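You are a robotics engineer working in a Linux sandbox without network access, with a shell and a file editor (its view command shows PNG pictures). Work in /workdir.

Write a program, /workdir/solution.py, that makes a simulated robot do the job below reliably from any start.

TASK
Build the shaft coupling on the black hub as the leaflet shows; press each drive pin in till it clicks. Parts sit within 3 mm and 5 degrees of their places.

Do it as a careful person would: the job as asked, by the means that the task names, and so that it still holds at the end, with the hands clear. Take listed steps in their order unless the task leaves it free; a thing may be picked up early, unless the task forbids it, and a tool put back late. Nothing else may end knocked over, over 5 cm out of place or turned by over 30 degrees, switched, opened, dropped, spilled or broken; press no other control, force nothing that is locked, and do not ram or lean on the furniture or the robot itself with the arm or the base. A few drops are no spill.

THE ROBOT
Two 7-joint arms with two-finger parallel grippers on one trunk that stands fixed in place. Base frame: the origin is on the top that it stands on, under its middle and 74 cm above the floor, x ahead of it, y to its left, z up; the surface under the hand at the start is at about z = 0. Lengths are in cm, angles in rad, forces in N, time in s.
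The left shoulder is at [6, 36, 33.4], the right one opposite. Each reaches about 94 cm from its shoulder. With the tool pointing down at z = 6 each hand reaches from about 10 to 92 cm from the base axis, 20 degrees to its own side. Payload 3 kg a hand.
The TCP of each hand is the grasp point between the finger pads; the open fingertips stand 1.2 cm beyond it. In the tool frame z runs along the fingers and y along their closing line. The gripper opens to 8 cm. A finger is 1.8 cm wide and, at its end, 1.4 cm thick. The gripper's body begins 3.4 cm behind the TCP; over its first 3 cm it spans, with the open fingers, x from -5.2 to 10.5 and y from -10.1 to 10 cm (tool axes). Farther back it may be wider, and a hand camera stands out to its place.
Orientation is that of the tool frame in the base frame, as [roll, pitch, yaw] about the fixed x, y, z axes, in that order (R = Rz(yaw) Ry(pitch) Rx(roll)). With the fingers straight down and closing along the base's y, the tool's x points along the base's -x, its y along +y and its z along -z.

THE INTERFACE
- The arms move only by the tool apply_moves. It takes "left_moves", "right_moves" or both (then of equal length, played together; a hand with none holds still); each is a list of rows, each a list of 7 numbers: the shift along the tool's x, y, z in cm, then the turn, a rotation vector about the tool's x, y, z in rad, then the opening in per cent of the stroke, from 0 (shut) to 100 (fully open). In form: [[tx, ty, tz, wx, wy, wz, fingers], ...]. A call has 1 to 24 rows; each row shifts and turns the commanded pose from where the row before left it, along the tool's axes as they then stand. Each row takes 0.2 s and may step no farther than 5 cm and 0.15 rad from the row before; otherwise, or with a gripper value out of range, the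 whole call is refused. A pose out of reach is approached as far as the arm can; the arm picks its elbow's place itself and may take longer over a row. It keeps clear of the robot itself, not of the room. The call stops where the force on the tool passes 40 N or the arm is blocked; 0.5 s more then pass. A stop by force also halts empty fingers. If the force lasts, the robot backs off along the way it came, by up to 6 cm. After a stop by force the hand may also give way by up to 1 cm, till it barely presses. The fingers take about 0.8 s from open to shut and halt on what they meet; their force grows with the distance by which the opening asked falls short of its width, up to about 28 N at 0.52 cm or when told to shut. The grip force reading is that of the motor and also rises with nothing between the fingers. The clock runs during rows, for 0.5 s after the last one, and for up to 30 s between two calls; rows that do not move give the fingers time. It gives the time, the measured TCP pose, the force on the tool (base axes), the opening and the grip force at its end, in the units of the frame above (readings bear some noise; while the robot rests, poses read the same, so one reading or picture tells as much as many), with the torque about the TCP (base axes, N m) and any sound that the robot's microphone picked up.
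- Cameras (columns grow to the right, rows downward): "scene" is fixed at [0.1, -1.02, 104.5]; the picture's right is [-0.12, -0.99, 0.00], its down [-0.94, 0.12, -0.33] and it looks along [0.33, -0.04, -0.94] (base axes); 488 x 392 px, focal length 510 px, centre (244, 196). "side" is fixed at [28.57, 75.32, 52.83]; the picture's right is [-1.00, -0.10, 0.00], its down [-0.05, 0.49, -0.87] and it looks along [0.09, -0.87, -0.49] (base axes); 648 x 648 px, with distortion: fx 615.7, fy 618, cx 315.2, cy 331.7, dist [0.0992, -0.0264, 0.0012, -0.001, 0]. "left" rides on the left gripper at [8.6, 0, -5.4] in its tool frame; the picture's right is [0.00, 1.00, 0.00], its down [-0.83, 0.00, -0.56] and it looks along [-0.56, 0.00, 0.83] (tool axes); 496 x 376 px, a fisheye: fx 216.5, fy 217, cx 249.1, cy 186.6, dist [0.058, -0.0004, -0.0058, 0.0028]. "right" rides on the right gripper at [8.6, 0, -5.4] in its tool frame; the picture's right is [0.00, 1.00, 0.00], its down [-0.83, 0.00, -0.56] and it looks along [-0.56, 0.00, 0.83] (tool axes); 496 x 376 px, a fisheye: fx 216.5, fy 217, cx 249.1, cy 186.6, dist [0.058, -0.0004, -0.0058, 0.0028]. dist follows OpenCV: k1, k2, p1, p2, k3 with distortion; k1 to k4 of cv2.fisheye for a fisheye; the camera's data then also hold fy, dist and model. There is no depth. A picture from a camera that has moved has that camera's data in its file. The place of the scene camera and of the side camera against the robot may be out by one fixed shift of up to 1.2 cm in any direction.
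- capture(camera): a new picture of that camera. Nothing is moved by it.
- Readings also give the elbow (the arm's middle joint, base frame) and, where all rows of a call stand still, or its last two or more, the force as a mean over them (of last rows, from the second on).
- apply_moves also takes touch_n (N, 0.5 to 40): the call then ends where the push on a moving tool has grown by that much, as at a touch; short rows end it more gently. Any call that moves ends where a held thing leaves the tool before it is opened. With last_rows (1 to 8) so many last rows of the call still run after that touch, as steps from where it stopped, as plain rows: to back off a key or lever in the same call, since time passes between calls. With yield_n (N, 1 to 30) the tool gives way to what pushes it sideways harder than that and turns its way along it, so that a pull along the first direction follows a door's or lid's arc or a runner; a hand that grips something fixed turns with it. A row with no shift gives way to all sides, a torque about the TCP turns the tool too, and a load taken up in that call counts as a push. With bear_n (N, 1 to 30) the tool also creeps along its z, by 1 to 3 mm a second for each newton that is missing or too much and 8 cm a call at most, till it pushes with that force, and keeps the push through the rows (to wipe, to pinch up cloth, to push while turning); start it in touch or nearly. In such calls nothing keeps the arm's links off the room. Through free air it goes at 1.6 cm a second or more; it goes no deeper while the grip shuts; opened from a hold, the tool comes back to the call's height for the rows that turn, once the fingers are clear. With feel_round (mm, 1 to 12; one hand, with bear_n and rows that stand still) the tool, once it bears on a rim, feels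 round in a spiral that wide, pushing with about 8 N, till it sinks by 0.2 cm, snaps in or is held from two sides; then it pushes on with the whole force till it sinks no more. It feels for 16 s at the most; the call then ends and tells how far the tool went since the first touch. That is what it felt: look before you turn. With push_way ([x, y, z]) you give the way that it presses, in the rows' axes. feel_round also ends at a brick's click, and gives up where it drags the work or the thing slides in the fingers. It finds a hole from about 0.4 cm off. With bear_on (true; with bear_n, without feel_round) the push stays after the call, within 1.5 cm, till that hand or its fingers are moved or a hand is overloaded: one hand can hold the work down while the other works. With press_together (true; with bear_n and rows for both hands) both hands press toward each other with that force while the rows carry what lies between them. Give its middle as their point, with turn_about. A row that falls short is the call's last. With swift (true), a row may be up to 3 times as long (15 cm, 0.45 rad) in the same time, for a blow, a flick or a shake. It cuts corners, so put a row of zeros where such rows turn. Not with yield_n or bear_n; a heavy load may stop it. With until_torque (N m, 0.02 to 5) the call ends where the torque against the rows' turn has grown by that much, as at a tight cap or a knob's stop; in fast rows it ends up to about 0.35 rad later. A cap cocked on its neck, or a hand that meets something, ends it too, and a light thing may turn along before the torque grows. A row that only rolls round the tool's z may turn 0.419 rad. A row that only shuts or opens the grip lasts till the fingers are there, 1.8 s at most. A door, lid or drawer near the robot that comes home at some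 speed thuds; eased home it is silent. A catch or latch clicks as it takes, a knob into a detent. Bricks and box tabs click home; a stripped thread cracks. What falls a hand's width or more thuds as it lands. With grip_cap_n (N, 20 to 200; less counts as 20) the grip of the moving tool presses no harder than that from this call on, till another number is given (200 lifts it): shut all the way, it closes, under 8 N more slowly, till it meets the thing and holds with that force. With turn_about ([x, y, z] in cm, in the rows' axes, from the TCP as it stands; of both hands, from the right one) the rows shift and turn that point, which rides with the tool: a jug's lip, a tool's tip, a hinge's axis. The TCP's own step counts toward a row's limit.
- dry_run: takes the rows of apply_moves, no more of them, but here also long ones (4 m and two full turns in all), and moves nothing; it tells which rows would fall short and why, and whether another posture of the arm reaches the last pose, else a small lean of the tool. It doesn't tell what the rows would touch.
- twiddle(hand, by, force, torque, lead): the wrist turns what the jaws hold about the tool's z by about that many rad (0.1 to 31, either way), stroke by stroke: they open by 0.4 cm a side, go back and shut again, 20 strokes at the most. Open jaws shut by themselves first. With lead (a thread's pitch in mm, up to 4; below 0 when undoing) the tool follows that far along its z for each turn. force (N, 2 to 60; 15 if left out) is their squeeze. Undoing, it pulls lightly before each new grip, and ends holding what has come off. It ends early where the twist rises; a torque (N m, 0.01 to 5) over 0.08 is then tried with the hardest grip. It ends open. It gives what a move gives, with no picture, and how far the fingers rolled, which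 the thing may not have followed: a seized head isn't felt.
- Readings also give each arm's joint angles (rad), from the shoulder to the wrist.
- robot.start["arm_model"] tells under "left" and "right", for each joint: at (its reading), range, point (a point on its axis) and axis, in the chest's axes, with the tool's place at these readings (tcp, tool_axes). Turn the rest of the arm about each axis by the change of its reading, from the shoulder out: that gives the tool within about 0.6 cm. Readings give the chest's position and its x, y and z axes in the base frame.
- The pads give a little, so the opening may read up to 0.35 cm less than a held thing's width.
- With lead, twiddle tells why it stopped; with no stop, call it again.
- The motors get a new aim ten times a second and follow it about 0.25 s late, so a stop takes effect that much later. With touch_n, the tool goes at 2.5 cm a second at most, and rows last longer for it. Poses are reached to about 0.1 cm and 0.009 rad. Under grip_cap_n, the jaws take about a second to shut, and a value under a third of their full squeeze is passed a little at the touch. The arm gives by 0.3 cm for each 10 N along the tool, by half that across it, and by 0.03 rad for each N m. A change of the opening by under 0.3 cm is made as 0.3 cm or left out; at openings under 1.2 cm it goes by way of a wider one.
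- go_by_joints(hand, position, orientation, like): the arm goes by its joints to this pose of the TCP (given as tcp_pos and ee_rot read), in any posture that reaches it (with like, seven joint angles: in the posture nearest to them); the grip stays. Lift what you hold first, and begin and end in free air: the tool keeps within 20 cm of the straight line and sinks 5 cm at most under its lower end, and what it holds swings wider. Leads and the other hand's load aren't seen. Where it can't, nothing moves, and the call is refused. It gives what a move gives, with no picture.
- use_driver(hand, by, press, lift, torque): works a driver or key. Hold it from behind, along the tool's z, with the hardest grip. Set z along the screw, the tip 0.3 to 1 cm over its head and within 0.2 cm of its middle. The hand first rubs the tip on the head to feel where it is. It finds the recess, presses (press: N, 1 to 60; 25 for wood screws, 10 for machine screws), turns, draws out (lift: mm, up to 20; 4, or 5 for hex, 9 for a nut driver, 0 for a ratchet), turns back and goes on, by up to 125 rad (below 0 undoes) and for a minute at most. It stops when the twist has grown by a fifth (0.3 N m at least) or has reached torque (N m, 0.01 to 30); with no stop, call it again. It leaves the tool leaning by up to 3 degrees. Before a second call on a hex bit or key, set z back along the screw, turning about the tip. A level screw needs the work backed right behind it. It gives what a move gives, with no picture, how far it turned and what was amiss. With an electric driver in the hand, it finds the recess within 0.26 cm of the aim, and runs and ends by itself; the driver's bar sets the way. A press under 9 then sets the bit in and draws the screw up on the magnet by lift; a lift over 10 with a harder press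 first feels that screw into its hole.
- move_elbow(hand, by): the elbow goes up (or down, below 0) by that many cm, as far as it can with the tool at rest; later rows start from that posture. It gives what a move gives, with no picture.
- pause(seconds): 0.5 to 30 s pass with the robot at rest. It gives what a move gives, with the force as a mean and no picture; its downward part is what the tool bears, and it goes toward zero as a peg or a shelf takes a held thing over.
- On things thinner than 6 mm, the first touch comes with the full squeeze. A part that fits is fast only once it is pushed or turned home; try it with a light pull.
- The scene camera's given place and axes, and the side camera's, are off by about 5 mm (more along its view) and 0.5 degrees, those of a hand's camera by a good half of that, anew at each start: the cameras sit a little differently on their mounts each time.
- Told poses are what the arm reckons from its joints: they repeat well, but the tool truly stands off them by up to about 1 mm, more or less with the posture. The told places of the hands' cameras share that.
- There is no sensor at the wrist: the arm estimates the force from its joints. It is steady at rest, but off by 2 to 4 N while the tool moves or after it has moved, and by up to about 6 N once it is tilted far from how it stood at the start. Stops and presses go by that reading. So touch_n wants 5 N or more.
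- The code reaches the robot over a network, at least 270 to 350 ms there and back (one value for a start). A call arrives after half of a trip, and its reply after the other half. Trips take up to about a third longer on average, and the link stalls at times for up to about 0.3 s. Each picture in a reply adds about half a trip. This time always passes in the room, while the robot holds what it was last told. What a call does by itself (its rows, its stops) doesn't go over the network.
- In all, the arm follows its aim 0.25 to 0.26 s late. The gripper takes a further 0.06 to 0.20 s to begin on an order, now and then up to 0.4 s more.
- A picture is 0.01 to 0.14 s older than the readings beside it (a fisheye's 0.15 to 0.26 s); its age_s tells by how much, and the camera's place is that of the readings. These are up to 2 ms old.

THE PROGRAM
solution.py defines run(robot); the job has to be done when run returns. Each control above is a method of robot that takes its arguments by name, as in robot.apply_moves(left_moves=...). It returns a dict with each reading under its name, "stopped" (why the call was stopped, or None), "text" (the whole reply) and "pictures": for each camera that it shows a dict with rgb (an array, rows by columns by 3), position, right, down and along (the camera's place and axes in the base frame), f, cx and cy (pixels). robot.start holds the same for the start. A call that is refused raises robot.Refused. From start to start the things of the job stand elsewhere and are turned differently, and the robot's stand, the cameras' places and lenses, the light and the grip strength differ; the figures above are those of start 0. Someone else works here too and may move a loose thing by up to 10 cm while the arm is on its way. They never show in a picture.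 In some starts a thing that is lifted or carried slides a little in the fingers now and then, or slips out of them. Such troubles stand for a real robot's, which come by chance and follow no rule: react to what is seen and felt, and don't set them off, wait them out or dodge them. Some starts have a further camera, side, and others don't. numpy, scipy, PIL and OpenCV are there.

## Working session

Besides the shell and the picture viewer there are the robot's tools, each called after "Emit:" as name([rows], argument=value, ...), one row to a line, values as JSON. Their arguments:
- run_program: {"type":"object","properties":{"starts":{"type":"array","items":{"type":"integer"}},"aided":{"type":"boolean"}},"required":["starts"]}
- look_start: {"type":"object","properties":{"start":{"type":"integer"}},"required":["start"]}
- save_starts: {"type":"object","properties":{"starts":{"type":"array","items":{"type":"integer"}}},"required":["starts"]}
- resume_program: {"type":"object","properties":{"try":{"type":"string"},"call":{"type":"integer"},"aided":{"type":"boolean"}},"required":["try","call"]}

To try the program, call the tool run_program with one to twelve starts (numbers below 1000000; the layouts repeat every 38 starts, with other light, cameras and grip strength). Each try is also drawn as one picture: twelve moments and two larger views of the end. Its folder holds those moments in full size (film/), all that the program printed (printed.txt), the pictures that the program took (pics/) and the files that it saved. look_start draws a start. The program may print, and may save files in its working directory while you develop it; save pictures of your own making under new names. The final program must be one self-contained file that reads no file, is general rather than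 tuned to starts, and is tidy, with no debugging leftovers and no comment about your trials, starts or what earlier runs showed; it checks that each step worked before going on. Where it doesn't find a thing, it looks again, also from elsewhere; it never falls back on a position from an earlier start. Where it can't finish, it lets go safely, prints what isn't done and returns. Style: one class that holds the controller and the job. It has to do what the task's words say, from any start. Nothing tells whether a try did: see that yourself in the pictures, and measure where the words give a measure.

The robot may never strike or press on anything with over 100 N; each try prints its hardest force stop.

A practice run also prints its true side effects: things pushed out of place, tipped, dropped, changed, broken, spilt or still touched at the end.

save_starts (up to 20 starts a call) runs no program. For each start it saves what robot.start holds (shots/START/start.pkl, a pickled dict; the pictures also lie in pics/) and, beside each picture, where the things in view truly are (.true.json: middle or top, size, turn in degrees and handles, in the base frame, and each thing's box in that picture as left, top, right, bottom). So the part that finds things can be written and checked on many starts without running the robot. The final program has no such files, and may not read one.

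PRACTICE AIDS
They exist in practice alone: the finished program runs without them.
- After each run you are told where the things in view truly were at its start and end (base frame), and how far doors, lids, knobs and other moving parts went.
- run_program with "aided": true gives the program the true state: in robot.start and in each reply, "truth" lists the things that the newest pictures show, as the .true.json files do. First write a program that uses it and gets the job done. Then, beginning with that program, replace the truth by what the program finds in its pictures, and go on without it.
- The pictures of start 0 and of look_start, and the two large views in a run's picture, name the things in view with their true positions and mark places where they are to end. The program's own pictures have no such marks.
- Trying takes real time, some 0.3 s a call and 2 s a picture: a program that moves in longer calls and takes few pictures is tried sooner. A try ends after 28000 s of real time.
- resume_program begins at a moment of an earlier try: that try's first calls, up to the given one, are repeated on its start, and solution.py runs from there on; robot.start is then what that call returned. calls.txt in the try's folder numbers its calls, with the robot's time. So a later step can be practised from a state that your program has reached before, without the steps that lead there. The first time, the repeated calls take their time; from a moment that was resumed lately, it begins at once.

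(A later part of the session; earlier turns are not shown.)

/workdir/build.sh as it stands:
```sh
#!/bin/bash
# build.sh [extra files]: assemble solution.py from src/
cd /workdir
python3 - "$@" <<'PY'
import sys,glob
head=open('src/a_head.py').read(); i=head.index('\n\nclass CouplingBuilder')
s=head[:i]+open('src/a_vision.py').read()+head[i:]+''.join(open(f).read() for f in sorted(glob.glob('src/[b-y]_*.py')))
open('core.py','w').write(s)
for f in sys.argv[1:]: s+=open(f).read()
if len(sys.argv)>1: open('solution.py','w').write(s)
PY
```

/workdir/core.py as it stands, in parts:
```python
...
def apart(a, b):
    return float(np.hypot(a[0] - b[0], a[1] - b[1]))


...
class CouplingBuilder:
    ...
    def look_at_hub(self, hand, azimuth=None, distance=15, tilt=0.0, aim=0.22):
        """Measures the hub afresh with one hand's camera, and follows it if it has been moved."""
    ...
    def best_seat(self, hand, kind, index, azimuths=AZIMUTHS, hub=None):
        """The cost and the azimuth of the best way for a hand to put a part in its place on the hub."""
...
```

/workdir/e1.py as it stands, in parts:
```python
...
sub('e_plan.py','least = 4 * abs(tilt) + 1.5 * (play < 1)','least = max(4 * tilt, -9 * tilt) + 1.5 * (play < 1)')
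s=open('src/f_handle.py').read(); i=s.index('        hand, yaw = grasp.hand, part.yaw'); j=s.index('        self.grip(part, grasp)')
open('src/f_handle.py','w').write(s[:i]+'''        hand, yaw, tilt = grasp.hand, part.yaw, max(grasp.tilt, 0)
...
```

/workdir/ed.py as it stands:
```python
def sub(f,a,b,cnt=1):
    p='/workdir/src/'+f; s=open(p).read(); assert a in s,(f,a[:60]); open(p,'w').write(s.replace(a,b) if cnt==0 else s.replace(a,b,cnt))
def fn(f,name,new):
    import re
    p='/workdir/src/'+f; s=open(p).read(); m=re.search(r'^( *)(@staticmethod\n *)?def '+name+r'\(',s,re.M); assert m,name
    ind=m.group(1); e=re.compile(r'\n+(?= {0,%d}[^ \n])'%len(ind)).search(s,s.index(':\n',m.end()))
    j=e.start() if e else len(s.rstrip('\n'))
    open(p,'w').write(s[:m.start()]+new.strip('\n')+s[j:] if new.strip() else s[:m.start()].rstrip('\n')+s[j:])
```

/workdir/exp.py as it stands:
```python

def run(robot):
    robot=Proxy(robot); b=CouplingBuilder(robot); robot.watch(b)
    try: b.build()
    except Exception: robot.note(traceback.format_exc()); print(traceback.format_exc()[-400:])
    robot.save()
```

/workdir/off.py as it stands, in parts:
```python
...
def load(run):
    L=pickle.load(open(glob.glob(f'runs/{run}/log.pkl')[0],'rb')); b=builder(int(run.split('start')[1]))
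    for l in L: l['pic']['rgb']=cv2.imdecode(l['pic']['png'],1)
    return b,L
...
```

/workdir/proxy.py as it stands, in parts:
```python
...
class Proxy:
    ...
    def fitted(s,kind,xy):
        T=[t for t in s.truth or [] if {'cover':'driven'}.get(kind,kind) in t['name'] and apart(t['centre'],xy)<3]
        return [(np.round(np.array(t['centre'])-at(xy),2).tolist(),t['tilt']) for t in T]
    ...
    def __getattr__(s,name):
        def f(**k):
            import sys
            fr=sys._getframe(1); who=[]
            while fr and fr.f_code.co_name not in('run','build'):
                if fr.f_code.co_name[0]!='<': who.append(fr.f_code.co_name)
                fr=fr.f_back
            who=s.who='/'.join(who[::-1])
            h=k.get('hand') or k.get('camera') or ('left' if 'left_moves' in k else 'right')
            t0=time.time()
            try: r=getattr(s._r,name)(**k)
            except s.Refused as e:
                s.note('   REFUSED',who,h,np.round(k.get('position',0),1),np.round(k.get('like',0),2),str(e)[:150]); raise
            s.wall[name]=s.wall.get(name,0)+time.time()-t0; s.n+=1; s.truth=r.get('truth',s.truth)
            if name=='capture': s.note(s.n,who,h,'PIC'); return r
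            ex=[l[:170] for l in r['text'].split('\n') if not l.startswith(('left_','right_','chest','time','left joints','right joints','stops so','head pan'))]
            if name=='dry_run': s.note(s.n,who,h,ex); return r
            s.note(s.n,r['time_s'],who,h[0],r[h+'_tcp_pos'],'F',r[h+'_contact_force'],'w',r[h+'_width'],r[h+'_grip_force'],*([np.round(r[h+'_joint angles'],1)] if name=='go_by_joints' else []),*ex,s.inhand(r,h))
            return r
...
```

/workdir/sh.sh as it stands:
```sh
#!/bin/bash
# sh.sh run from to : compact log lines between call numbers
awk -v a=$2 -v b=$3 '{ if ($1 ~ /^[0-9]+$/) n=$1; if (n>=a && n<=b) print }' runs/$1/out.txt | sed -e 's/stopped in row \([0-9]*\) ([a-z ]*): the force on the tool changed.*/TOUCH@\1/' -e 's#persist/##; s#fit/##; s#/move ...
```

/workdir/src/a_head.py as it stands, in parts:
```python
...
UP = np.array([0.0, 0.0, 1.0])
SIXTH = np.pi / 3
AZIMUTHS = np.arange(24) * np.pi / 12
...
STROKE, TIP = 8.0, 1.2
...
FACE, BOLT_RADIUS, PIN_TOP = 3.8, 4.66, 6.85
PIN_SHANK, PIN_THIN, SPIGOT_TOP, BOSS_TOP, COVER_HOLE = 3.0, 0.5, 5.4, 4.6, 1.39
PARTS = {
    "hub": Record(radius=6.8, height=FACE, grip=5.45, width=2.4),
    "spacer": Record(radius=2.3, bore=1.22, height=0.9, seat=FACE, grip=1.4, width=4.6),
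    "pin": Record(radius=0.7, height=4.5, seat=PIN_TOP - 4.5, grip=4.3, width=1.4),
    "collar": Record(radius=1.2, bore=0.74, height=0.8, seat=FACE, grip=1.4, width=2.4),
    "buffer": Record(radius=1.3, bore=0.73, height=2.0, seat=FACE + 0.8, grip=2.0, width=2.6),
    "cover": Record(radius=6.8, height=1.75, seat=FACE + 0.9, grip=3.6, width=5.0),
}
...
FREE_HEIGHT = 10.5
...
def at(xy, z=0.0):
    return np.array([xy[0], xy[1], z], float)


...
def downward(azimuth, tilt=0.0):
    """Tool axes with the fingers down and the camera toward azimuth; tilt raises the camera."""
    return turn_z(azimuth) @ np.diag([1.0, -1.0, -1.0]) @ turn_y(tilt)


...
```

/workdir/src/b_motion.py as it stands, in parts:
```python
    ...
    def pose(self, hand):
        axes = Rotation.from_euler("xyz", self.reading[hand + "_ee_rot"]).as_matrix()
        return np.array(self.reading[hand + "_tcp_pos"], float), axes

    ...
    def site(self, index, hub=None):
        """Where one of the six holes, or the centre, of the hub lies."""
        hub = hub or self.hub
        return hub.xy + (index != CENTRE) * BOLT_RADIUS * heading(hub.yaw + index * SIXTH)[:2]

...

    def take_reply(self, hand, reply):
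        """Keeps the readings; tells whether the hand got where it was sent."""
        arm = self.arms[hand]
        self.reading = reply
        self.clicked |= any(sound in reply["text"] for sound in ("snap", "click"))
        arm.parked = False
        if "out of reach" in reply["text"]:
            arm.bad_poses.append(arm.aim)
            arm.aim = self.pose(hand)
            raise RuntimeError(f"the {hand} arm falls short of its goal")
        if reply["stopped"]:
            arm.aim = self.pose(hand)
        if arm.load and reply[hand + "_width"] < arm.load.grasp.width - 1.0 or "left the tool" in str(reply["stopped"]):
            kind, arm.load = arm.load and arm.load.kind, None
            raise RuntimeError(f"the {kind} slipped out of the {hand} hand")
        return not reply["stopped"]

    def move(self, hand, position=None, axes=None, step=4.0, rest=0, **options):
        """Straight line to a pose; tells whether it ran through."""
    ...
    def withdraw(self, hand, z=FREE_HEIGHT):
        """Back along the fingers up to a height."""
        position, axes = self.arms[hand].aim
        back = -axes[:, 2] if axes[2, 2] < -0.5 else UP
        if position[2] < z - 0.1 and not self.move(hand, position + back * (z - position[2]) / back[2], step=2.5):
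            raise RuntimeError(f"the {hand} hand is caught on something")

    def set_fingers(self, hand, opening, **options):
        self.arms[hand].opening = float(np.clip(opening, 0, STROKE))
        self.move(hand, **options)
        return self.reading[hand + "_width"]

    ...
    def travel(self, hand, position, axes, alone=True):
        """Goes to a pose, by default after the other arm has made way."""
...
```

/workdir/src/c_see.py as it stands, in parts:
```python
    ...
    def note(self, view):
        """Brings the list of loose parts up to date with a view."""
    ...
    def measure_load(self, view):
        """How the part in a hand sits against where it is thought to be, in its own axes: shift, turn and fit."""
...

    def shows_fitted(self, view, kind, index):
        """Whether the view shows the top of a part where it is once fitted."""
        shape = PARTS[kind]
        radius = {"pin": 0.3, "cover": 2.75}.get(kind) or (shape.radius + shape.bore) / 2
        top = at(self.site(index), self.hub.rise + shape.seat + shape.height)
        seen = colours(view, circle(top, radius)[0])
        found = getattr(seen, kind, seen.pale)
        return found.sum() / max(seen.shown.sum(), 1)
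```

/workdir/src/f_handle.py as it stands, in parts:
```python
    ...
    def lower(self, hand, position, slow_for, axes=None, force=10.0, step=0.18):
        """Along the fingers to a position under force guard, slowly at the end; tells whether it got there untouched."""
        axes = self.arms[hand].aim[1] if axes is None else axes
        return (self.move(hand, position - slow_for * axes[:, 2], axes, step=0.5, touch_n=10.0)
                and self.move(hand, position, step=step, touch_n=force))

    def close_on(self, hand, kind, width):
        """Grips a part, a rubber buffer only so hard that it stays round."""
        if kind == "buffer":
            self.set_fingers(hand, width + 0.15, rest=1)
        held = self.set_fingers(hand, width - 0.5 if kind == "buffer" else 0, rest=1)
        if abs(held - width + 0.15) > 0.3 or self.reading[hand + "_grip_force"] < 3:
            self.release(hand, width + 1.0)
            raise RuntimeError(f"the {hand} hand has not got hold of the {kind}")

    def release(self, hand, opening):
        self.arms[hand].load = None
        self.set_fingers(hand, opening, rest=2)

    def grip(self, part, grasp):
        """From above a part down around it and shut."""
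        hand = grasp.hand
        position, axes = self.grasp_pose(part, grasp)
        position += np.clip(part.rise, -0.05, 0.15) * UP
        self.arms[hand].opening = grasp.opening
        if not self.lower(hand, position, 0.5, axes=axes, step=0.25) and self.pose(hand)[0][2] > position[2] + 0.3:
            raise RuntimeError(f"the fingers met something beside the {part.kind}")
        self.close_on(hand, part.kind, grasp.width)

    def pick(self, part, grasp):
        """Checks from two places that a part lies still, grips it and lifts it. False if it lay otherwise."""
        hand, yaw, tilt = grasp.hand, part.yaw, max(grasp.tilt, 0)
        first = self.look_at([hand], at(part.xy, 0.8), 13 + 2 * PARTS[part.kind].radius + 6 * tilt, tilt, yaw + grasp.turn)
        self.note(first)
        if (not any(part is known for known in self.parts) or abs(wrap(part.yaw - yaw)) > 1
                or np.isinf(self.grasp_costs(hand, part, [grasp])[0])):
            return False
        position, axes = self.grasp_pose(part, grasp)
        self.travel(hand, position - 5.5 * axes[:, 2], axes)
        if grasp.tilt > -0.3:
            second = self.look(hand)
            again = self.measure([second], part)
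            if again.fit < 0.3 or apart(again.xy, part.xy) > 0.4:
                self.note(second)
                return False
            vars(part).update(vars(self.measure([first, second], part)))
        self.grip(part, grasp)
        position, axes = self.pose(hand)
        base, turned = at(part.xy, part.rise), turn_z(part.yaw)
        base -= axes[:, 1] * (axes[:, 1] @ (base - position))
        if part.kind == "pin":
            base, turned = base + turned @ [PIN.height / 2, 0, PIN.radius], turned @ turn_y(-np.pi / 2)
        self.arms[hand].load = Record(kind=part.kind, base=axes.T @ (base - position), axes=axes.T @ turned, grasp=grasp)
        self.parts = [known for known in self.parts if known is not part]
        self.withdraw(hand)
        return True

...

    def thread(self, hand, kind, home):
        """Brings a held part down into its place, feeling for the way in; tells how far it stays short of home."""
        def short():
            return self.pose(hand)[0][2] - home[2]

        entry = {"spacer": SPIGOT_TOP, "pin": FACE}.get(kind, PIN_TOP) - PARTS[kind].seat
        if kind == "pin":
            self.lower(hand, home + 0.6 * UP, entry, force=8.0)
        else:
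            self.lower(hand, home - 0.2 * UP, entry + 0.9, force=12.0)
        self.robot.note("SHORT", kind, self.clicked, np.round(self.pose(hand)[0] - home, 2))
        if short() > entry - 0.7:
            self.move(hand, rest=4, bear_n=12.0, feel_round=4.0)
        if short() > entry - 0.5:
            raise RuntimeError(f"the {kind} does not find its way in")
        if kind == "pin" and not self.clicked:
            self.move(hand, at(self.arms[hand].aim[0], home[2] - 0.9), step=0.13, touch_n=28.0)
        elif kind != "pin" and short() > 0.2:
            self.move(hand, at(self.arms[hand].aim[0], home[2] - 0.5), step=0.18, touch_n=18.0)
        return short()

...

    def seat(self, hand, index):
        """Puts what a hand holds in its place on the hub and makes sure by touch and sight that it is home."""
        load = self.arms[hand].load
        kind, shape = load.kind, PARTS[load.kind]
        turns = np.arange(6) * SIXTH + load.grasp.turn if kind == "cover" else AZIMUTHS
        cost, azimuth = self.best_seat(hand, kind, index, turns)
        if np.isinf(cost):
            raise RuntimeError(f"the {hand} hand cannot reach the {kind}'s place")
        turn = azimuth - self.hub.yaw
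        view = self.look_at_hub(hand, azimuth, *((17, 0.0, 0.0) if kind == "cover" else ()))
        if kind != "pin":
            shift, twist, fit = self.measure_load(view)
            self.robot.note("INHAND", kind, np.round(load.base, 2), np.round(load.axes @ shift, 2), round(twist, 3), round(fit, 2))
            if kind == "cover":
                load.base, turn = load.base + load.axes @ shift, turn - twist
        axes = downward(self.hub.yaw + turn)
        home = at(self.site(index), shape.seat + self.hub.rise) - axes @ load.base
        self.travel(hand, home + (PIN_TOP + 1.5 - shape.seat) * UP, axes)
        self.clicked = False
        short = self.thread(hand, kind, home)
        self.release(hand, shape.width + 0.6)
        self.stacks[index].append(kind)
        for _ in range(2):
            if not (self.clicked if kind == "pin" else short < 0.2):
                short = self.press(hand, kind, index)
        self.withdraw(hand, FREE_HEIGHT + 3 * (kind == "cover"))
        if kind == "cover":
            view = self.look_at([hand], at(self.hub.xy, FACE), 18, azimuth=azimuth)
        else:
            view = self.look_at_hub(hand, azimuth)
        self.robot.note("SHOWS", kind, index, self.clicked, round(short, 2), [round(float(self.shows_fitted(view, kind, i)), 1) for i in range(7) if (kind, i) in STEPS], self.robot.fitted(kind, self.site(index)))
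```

```bash
cd /workdir; cat > t2.py <<'E'
from off import *
b,L=load('017_start0')
for l in L:
    if 255<l['n']<340 or l is L[-1]:
        print(l['n'],[(t['name'],t['centre'],t['tilt']) for t in l['truth'] if apart(t['centre'],(30.05,-12.6))<1.2])
print(L[-1]['truth'][0])
E
python3 t2.py; ./sh.sh 017_start0 250 266; grep -n "click\|snap" runs/017_start0/out.txt | cut -c1-140
```

```text
263 []
280 []
283 []
285 []
291 []
298 []
300 []
302 []
308 []
315 []
319 []
321 []
327 []
334 []
337 []
664 [('brass collar', [30.0, -12.7, 4.2], 0), ('rubber buffer', [30.0, -12.7, 5.6], 0)]
{'name': 'driving hub', 'centre': [27.6, -8.6, 2.7], 'size': [13.6, 13.6, 5.4], 'yaw': 180.0, 'tilt': 0, 'foot_top_z': [0.0, 5.4]}
250 592.5 pick/grip/lower r [44.02,-0.94,1.93] F [1.4,0.6,-0.1] w 2.88 0.1 
251 593.8 pick/grip/lower r [44.03,-0.95,1.47] F [0.6,-1.2,-0.2] w 2.88 0.1 
252 595.4 pick/grip/close_on/f r [44.02,-0.95,1.48] F [0.4,-1.0,-0.1] w 1.28 27.6 
253 597.1 pick/withdraw r [43.94,-1.0,10.5] F [0.2,-1.1,-3.2] w 1.28 28.1 
254 599.5 hand_over/go r [42.08,14.98,17.97] F [-2.6,-2.2,-1.8] w 1.28 28.2 [ 0.8  0.3  0.2  2.2  0.3  0.4 -0.8] 
255 604.0 hand_over/go l [42.89,23.94,20.81] F [3.5,-1.4,1.1] w 2.37 0.0 [-1.3  0.1  1.2  2.6  1.2  1.3 -2.6] 
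256 608.1 hand_over l [42.2,17.39,18.34] F [3.2,-0.8,0.7] w 2.88 0.0 
257 609.7 hand_over/close_on/f l [42.25,17.4,18.35] F [6.0,-1.1,0.7] w 1.32 27.9 
258 611.4 hand_over/release/f r [42.01,14.97,17.95] F [-1.8,-2.5,-1.1] w 2.9 0.1 
259 613.1 hand_over r [41.72,11.85,26.47] F [-1.3,-1.0,-0.7] w 2.9 0.0 
260 616.5 seat/hub/park/go r [38.04,-58.03,44.05] F [1.0,0.0,-0.6] w 2.9 0.1 [-0.6 -0.5 -0.   2.3 -0.   1.4 -0.1] 
261 622.8 seat/hub/go l [30.35,-13.19,18.97] F [0.8,-0.3,1.1] w 1.32 28.1 [ 1.1  0.2 -0.   2.2  0.   0.7  0. ] 
262 624.0 seat/hub/go l [30.33,-13.22,13.05] F [0.4,-1.0,0.7] w 1.32 28.1 [ 1.1  0.3  0.   2.2 -0.   0.6  0. ] 
263 seat/hub/look left PIC
     m hub 1 [27.8  -8.54] -0.026 rise -0.04 fit 0.79 ('err',[0.0,0.06])
264 625.8 seat/go l [29.99,-12.6,12.56] F [-0.2,-0.2,0.2] w 1.32 27.9 [ 1.1  0.3  0.   2.3 -0.   0.6  0. ] 
265 628.2 seat/thread/lower l [30.03,-12.69,8.65] F [0.1,0.4,0.1] w 1.32 28.2 
266 630.5 seat/thread/lower l [30.04,-12.66,8.04] F [-0.2,-0.1,2.8] w 1.32 27.8 TOUCH@7
SHORT pin False [ 0.01 -0.02  1.43]
108:85 189.2 persist/fit/seat/thread/move r [32.69, -8.6, 6.51] F [-7.0, -4.7, 20.5] w 1.3 27.8 heard: snap 
141:111 257.1 persist/fit/seat/thread/move l [30.5, -4.35, 6.74] F [1.3, -1.2, 0.9] w 1.3 28.0 the left tool went since the first touch: [0.
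183:142 331.3 persist/fit/seat/thread/move l [25.46, -4.39, 6.64] F [-0.9, 5.2, 24.6] w 1.3 27.6 heard: snap 
218:171 408.1 persist/fit/seat/thread/move l [22.98, -8.58, 6.47] F [1.0, 5.8, 21.5] w 1.3 27.6 heard: snap 
274:219 523.9 persist/fit/seat/press/lower/move l [25.62, -12.66, 8.03] F [-1.0, -0.5, 2.8] w 0.0 20.9 heard: snap stopped in row 21 (left h
700:545 1221.2 persist/fit/seat/thread/lower/move l [30.05, -12.6, 8.45] F [-0.4, -1.2, 0.8] w 2.42 13.8 heard: snap stopped in row 12 (left
```

```bash
cd /workdir; python3 - <<'E'
from ed import *
fn('b_motion.py','take_reply','''
    def holds(self, hand, width):
        """Whether the jaws bear on something that wide. Rubber makes them flutter, so a bad reading is repeated."""
        for _ in range(3):
            if abs(self.reading[hand + "_width"] - width + 0.2) < 0.4 and self.reading[hand + "_grip_force"] > 3:
                return True
            self.reading = self.robot.pause(seconds=0.7)
        return False

    def take_reply(self, hand, reply):
        """Keeps the readings; tells whether the hand got where it was sent."""
        arm = self.arms[hand]
        self.reading = reply
        self.clicked |= any(sound in reply["text"] for sound in ("snap", "click"))
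        arm.parked = False
        if "out of reach" in reply["text"]:
            arm.bad_poses.append(arm.aim)
            arm.aim = self.pose(hand)
            raise RuntimeError(f"the {hand} arm falls short of its goal")
        if reply["stopped"]:
            arm.aim = self.pose(hand)
        if arm.load and not self.holds(hand, arm.load.grasp.width):
            kind, arm.load = arm.load.kind, None
            raise RuntimeError(f"the {kind} slipped out of the {hand} hand")
        return not reply["stopped"]
''')
fn('f_handle.py','close_on','''
    def close_on(self, hand, kind, width):
        """Grips a part, a rubber buffer only so hard that it stays round."""
        if kind == "buffer":
            self.set_fingers(hand, width + 0.15, rest=1)
        self.set_fingers(hand, width - 0.5 if kind == "buffer" else 0, rest=1)
        if self.reading["stopped"]:
            self.move(hand, rest=4)
        if not self.holds(hand, width):
            self.release(hand, width + 1.0)
            raise RuntimeError(f"the {hand} hand has not got hold of the {kind}")
''')
sub('f_handle.py','        position += np.clip(part.rise, -0.05, 0.15) * UP\n','')
sub('f_handle.py','at(part.xy, part.rise), turn_z','at(part.xy), turn_z')
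fn('f_handle.py','thread','''
    def thread(self, hand, kind, home):
        """Brings a held part down into its place, feeling for the way in where it meets a rim."""
        def short():
            return self.pose(hand)[0][2] - home[2]

        entry = {"spacer": SPIGOT_TOP, "pin": FACE}.get(kind, PIN_TOP) - PARTS[kind].seat
        if kind == "pin":
            self.lower(hand, home + 0.6 * UP, entry, force=7.0, step=0.12)
        else:
            self.lower(hand, home + (entry - 0.7) * UP, 1.2, force=6.0, step=0.1) and self.move(
                hand, home - 0.1 * UP, step=0.2, touch_n=8.0)
        self.robot.note("SHORT", kind, self.clicked, np.round(self.pose(hand)[0] - home, 2))
        if short() > (0.85 if kind == "pin" else 0.25):
            self.move(hand, rest=4, bear_n=12.0, feel_round=4.0)
        if short() > entry - 0.5:
            raise RuntimeError(f"the {kind} does not find its way in")
        if kind == "pin" and not self.clicked:
            self.move(hand, at(self.arms[hand].aim[0], home[2] - 0.9), step=0.13, touch_n=28.0)
''')
fn('f_handle.py','press','''
    def press(self, hand, kind, xy):
        """Presses a part on the hub down with the fingertips; tells how far it then stands proud."""
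        shape = PARTS[kind]
        top = at(xy, shape.seat + (BOSS_TOP if kind == "cover" else shape.height) + TIP)
        self.withdraw(hand, max(FREE_HEIGHT, top[2] + 2.5))
        self.set_fingers(hand, 0 if kind == "pin" else 2 * shape.bore + 0.45)
        self.lower(hand, top - 1.2 * UP, 2.0, force=32.0 if kind == "pin" else 14.0, step=0.15)
        proud = self.pose(hand)[0][2] - top[2]
        self.robot.note("PRESS", kind, self.clicked, round(proud, 2))
        self.withdraw(hand, max(FREE_HEIGHT, top[2] + proud + 1.5))
        return proud
''')
fn('f_handle.py','seat','''
    def seat(self, hand, index):
        """Puts what a hand holds in its place on the hub, and makes sure of it by its click or by touch.

        A part that will not go home is taken off again."""
        load = self.arms[hand].load
        kind, shape = load.kind, PARTS[load.kind]
        turns = np.arange(6) * SIXTH + load.grasp.turn if kind == "cover" else AZIMUTHS
        cost, azimuth = self.best_seat(hand, kind, index, turns)
        if np.isinf(cost):
            raise RuntimeError(f"the {hand} hand cannot reach the {kind}'s place")
        turn = azimuth - self.hub.yaw
        view = self.look_at_hub(hand, azimuth, *((17, 0.0, 0.0) if kind == "cover" else ()))
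        if kind == "cover":
            shift, twist, fit = self.measure_load(view)
            self.robot.note("INHAND", kind, np.round(load.base, 2), np.round(load.axes @ shift, 2), round(twist, 3), round(fit, 2))
            load.base, turn = load.base + load.axes @ shift, turn - twist
        axes = downward(self.hub.yaw + turn)
        home = at(self.site(index), shape.seat) - axes @ load.base
        self.travel(hand, home + (PIN_TOP + 1.5 - shape.seat) * UP, axes)
        self.clicked = False
        self.thread(hand, kind, home)
        self.release(hand, shape.width + 0.6)
        xy = self.site(index) + axes[:2, 1] * (axes[:2, 1] @ (self.pose(hand)[0][:2] - self.site(index)))
        proud = 0.0 if kind == "pin" and self.clicked else self.press(hand, kind, xy)
        self.robot.note("SHOWS", kind, index, self.clicked, round(proud, 2), self.robot.fitted(kind, self.site(index)))
        if self.clicked if kind == "pin" else abs(proud) < 0.4:
            self.stacks[index].append(kind)
            self.withdraw(hand)
            return
        if proud > -0.4:
            self.set_fingers(hand, shape.width + 1.2)
            self.lower(hand, at(xy, home[2] + proud - 0.1), 0.5)
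            self.close_on(hand, kind, shape.width)
            self.arms[hand].load = load
            self.withdraw(hand, home[2] + PIN_TOP + 1.5 - shape.seat)
        raise RuntimeError(f"the {kind} does not go home")
''')
sub('a_head.py','"cover": Record(radius=6.8, height','"cover": Record(radius=6.8, bore=1.25, height')
fn('c_see.py','shows_fitted','')
sub('proxy.py',"if name=='capture':","if name=='pause': s.note(s.n,who,'PAUSE',r['left_width'],r['left_grip_force'],r['right_width'],r['right_grip_force']); return r\n            if name=='capture':") if 0 else None
E
python3 - <<'E'
p='/workdir/proxy.py'; s=open(p).read()
s=s.replace("            if name=='capture':","            if name=='pause': s.note(s.n,who,'PAUSE',r['left_width'],r['left_grip_force'],r['right_width'],r['right_grip_force']); return r\n            if name=='capture':")
open(p,'w').write(s)
E
./build.sh proxy.py exp.py; python3 -c "import solution"; tail -5 src/c_see.py
```

```text
        base, axes = view.tool[0] + view.tool[1] @ load.base, view.tool[1] @ load.axes
        own = changed(view.bare, position=axes.T @ (view.position - base), axes=axes.T @ view.axes)
        x, fit = fit_edges(lambda x: self.part_outlines(own, load.kind, x[:2], x[3], x[2]), np.zeros(4),
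                           [0.1, 0.1, 0.2, 0.03], (8, 5, 3, 2))
        return x[:3], x[3], fit
```

```bash
cd /workdir; python3 - <<'E'
from ed import *
sub('f_handle.py','''        if kind == "pin":
            self.lower(hand, home + 0.6 * UP, entry, force=7.0, step=0.12)
        else:
            self.lower(hand, home + (entry - 0.7) * UP, 1.2, force=6.0, step=0.1) and self.move(
                hand, home - 0.1 * UP, step=0.2, touch_n=8.0)
''','''        if self.lower(hand, home + (entry - 0.8) * UP, 1.3, force=6.0, step=0.1) and kind != "pin":
            self.move(hand, home - 0.1 * UP, step=0.2, touch_n=8.0)
''')
sub('f_handle.py','''        if self.clicked if kind == "pin" else abs(proud) < 0.4:''','''        if abs(proud) < (0.4 if kind != "pin" or self.clicked else 0.15):''')
E
./build.sh proxy.py exp.py; python3 -c "import solution"
```

```text
(no output)
```

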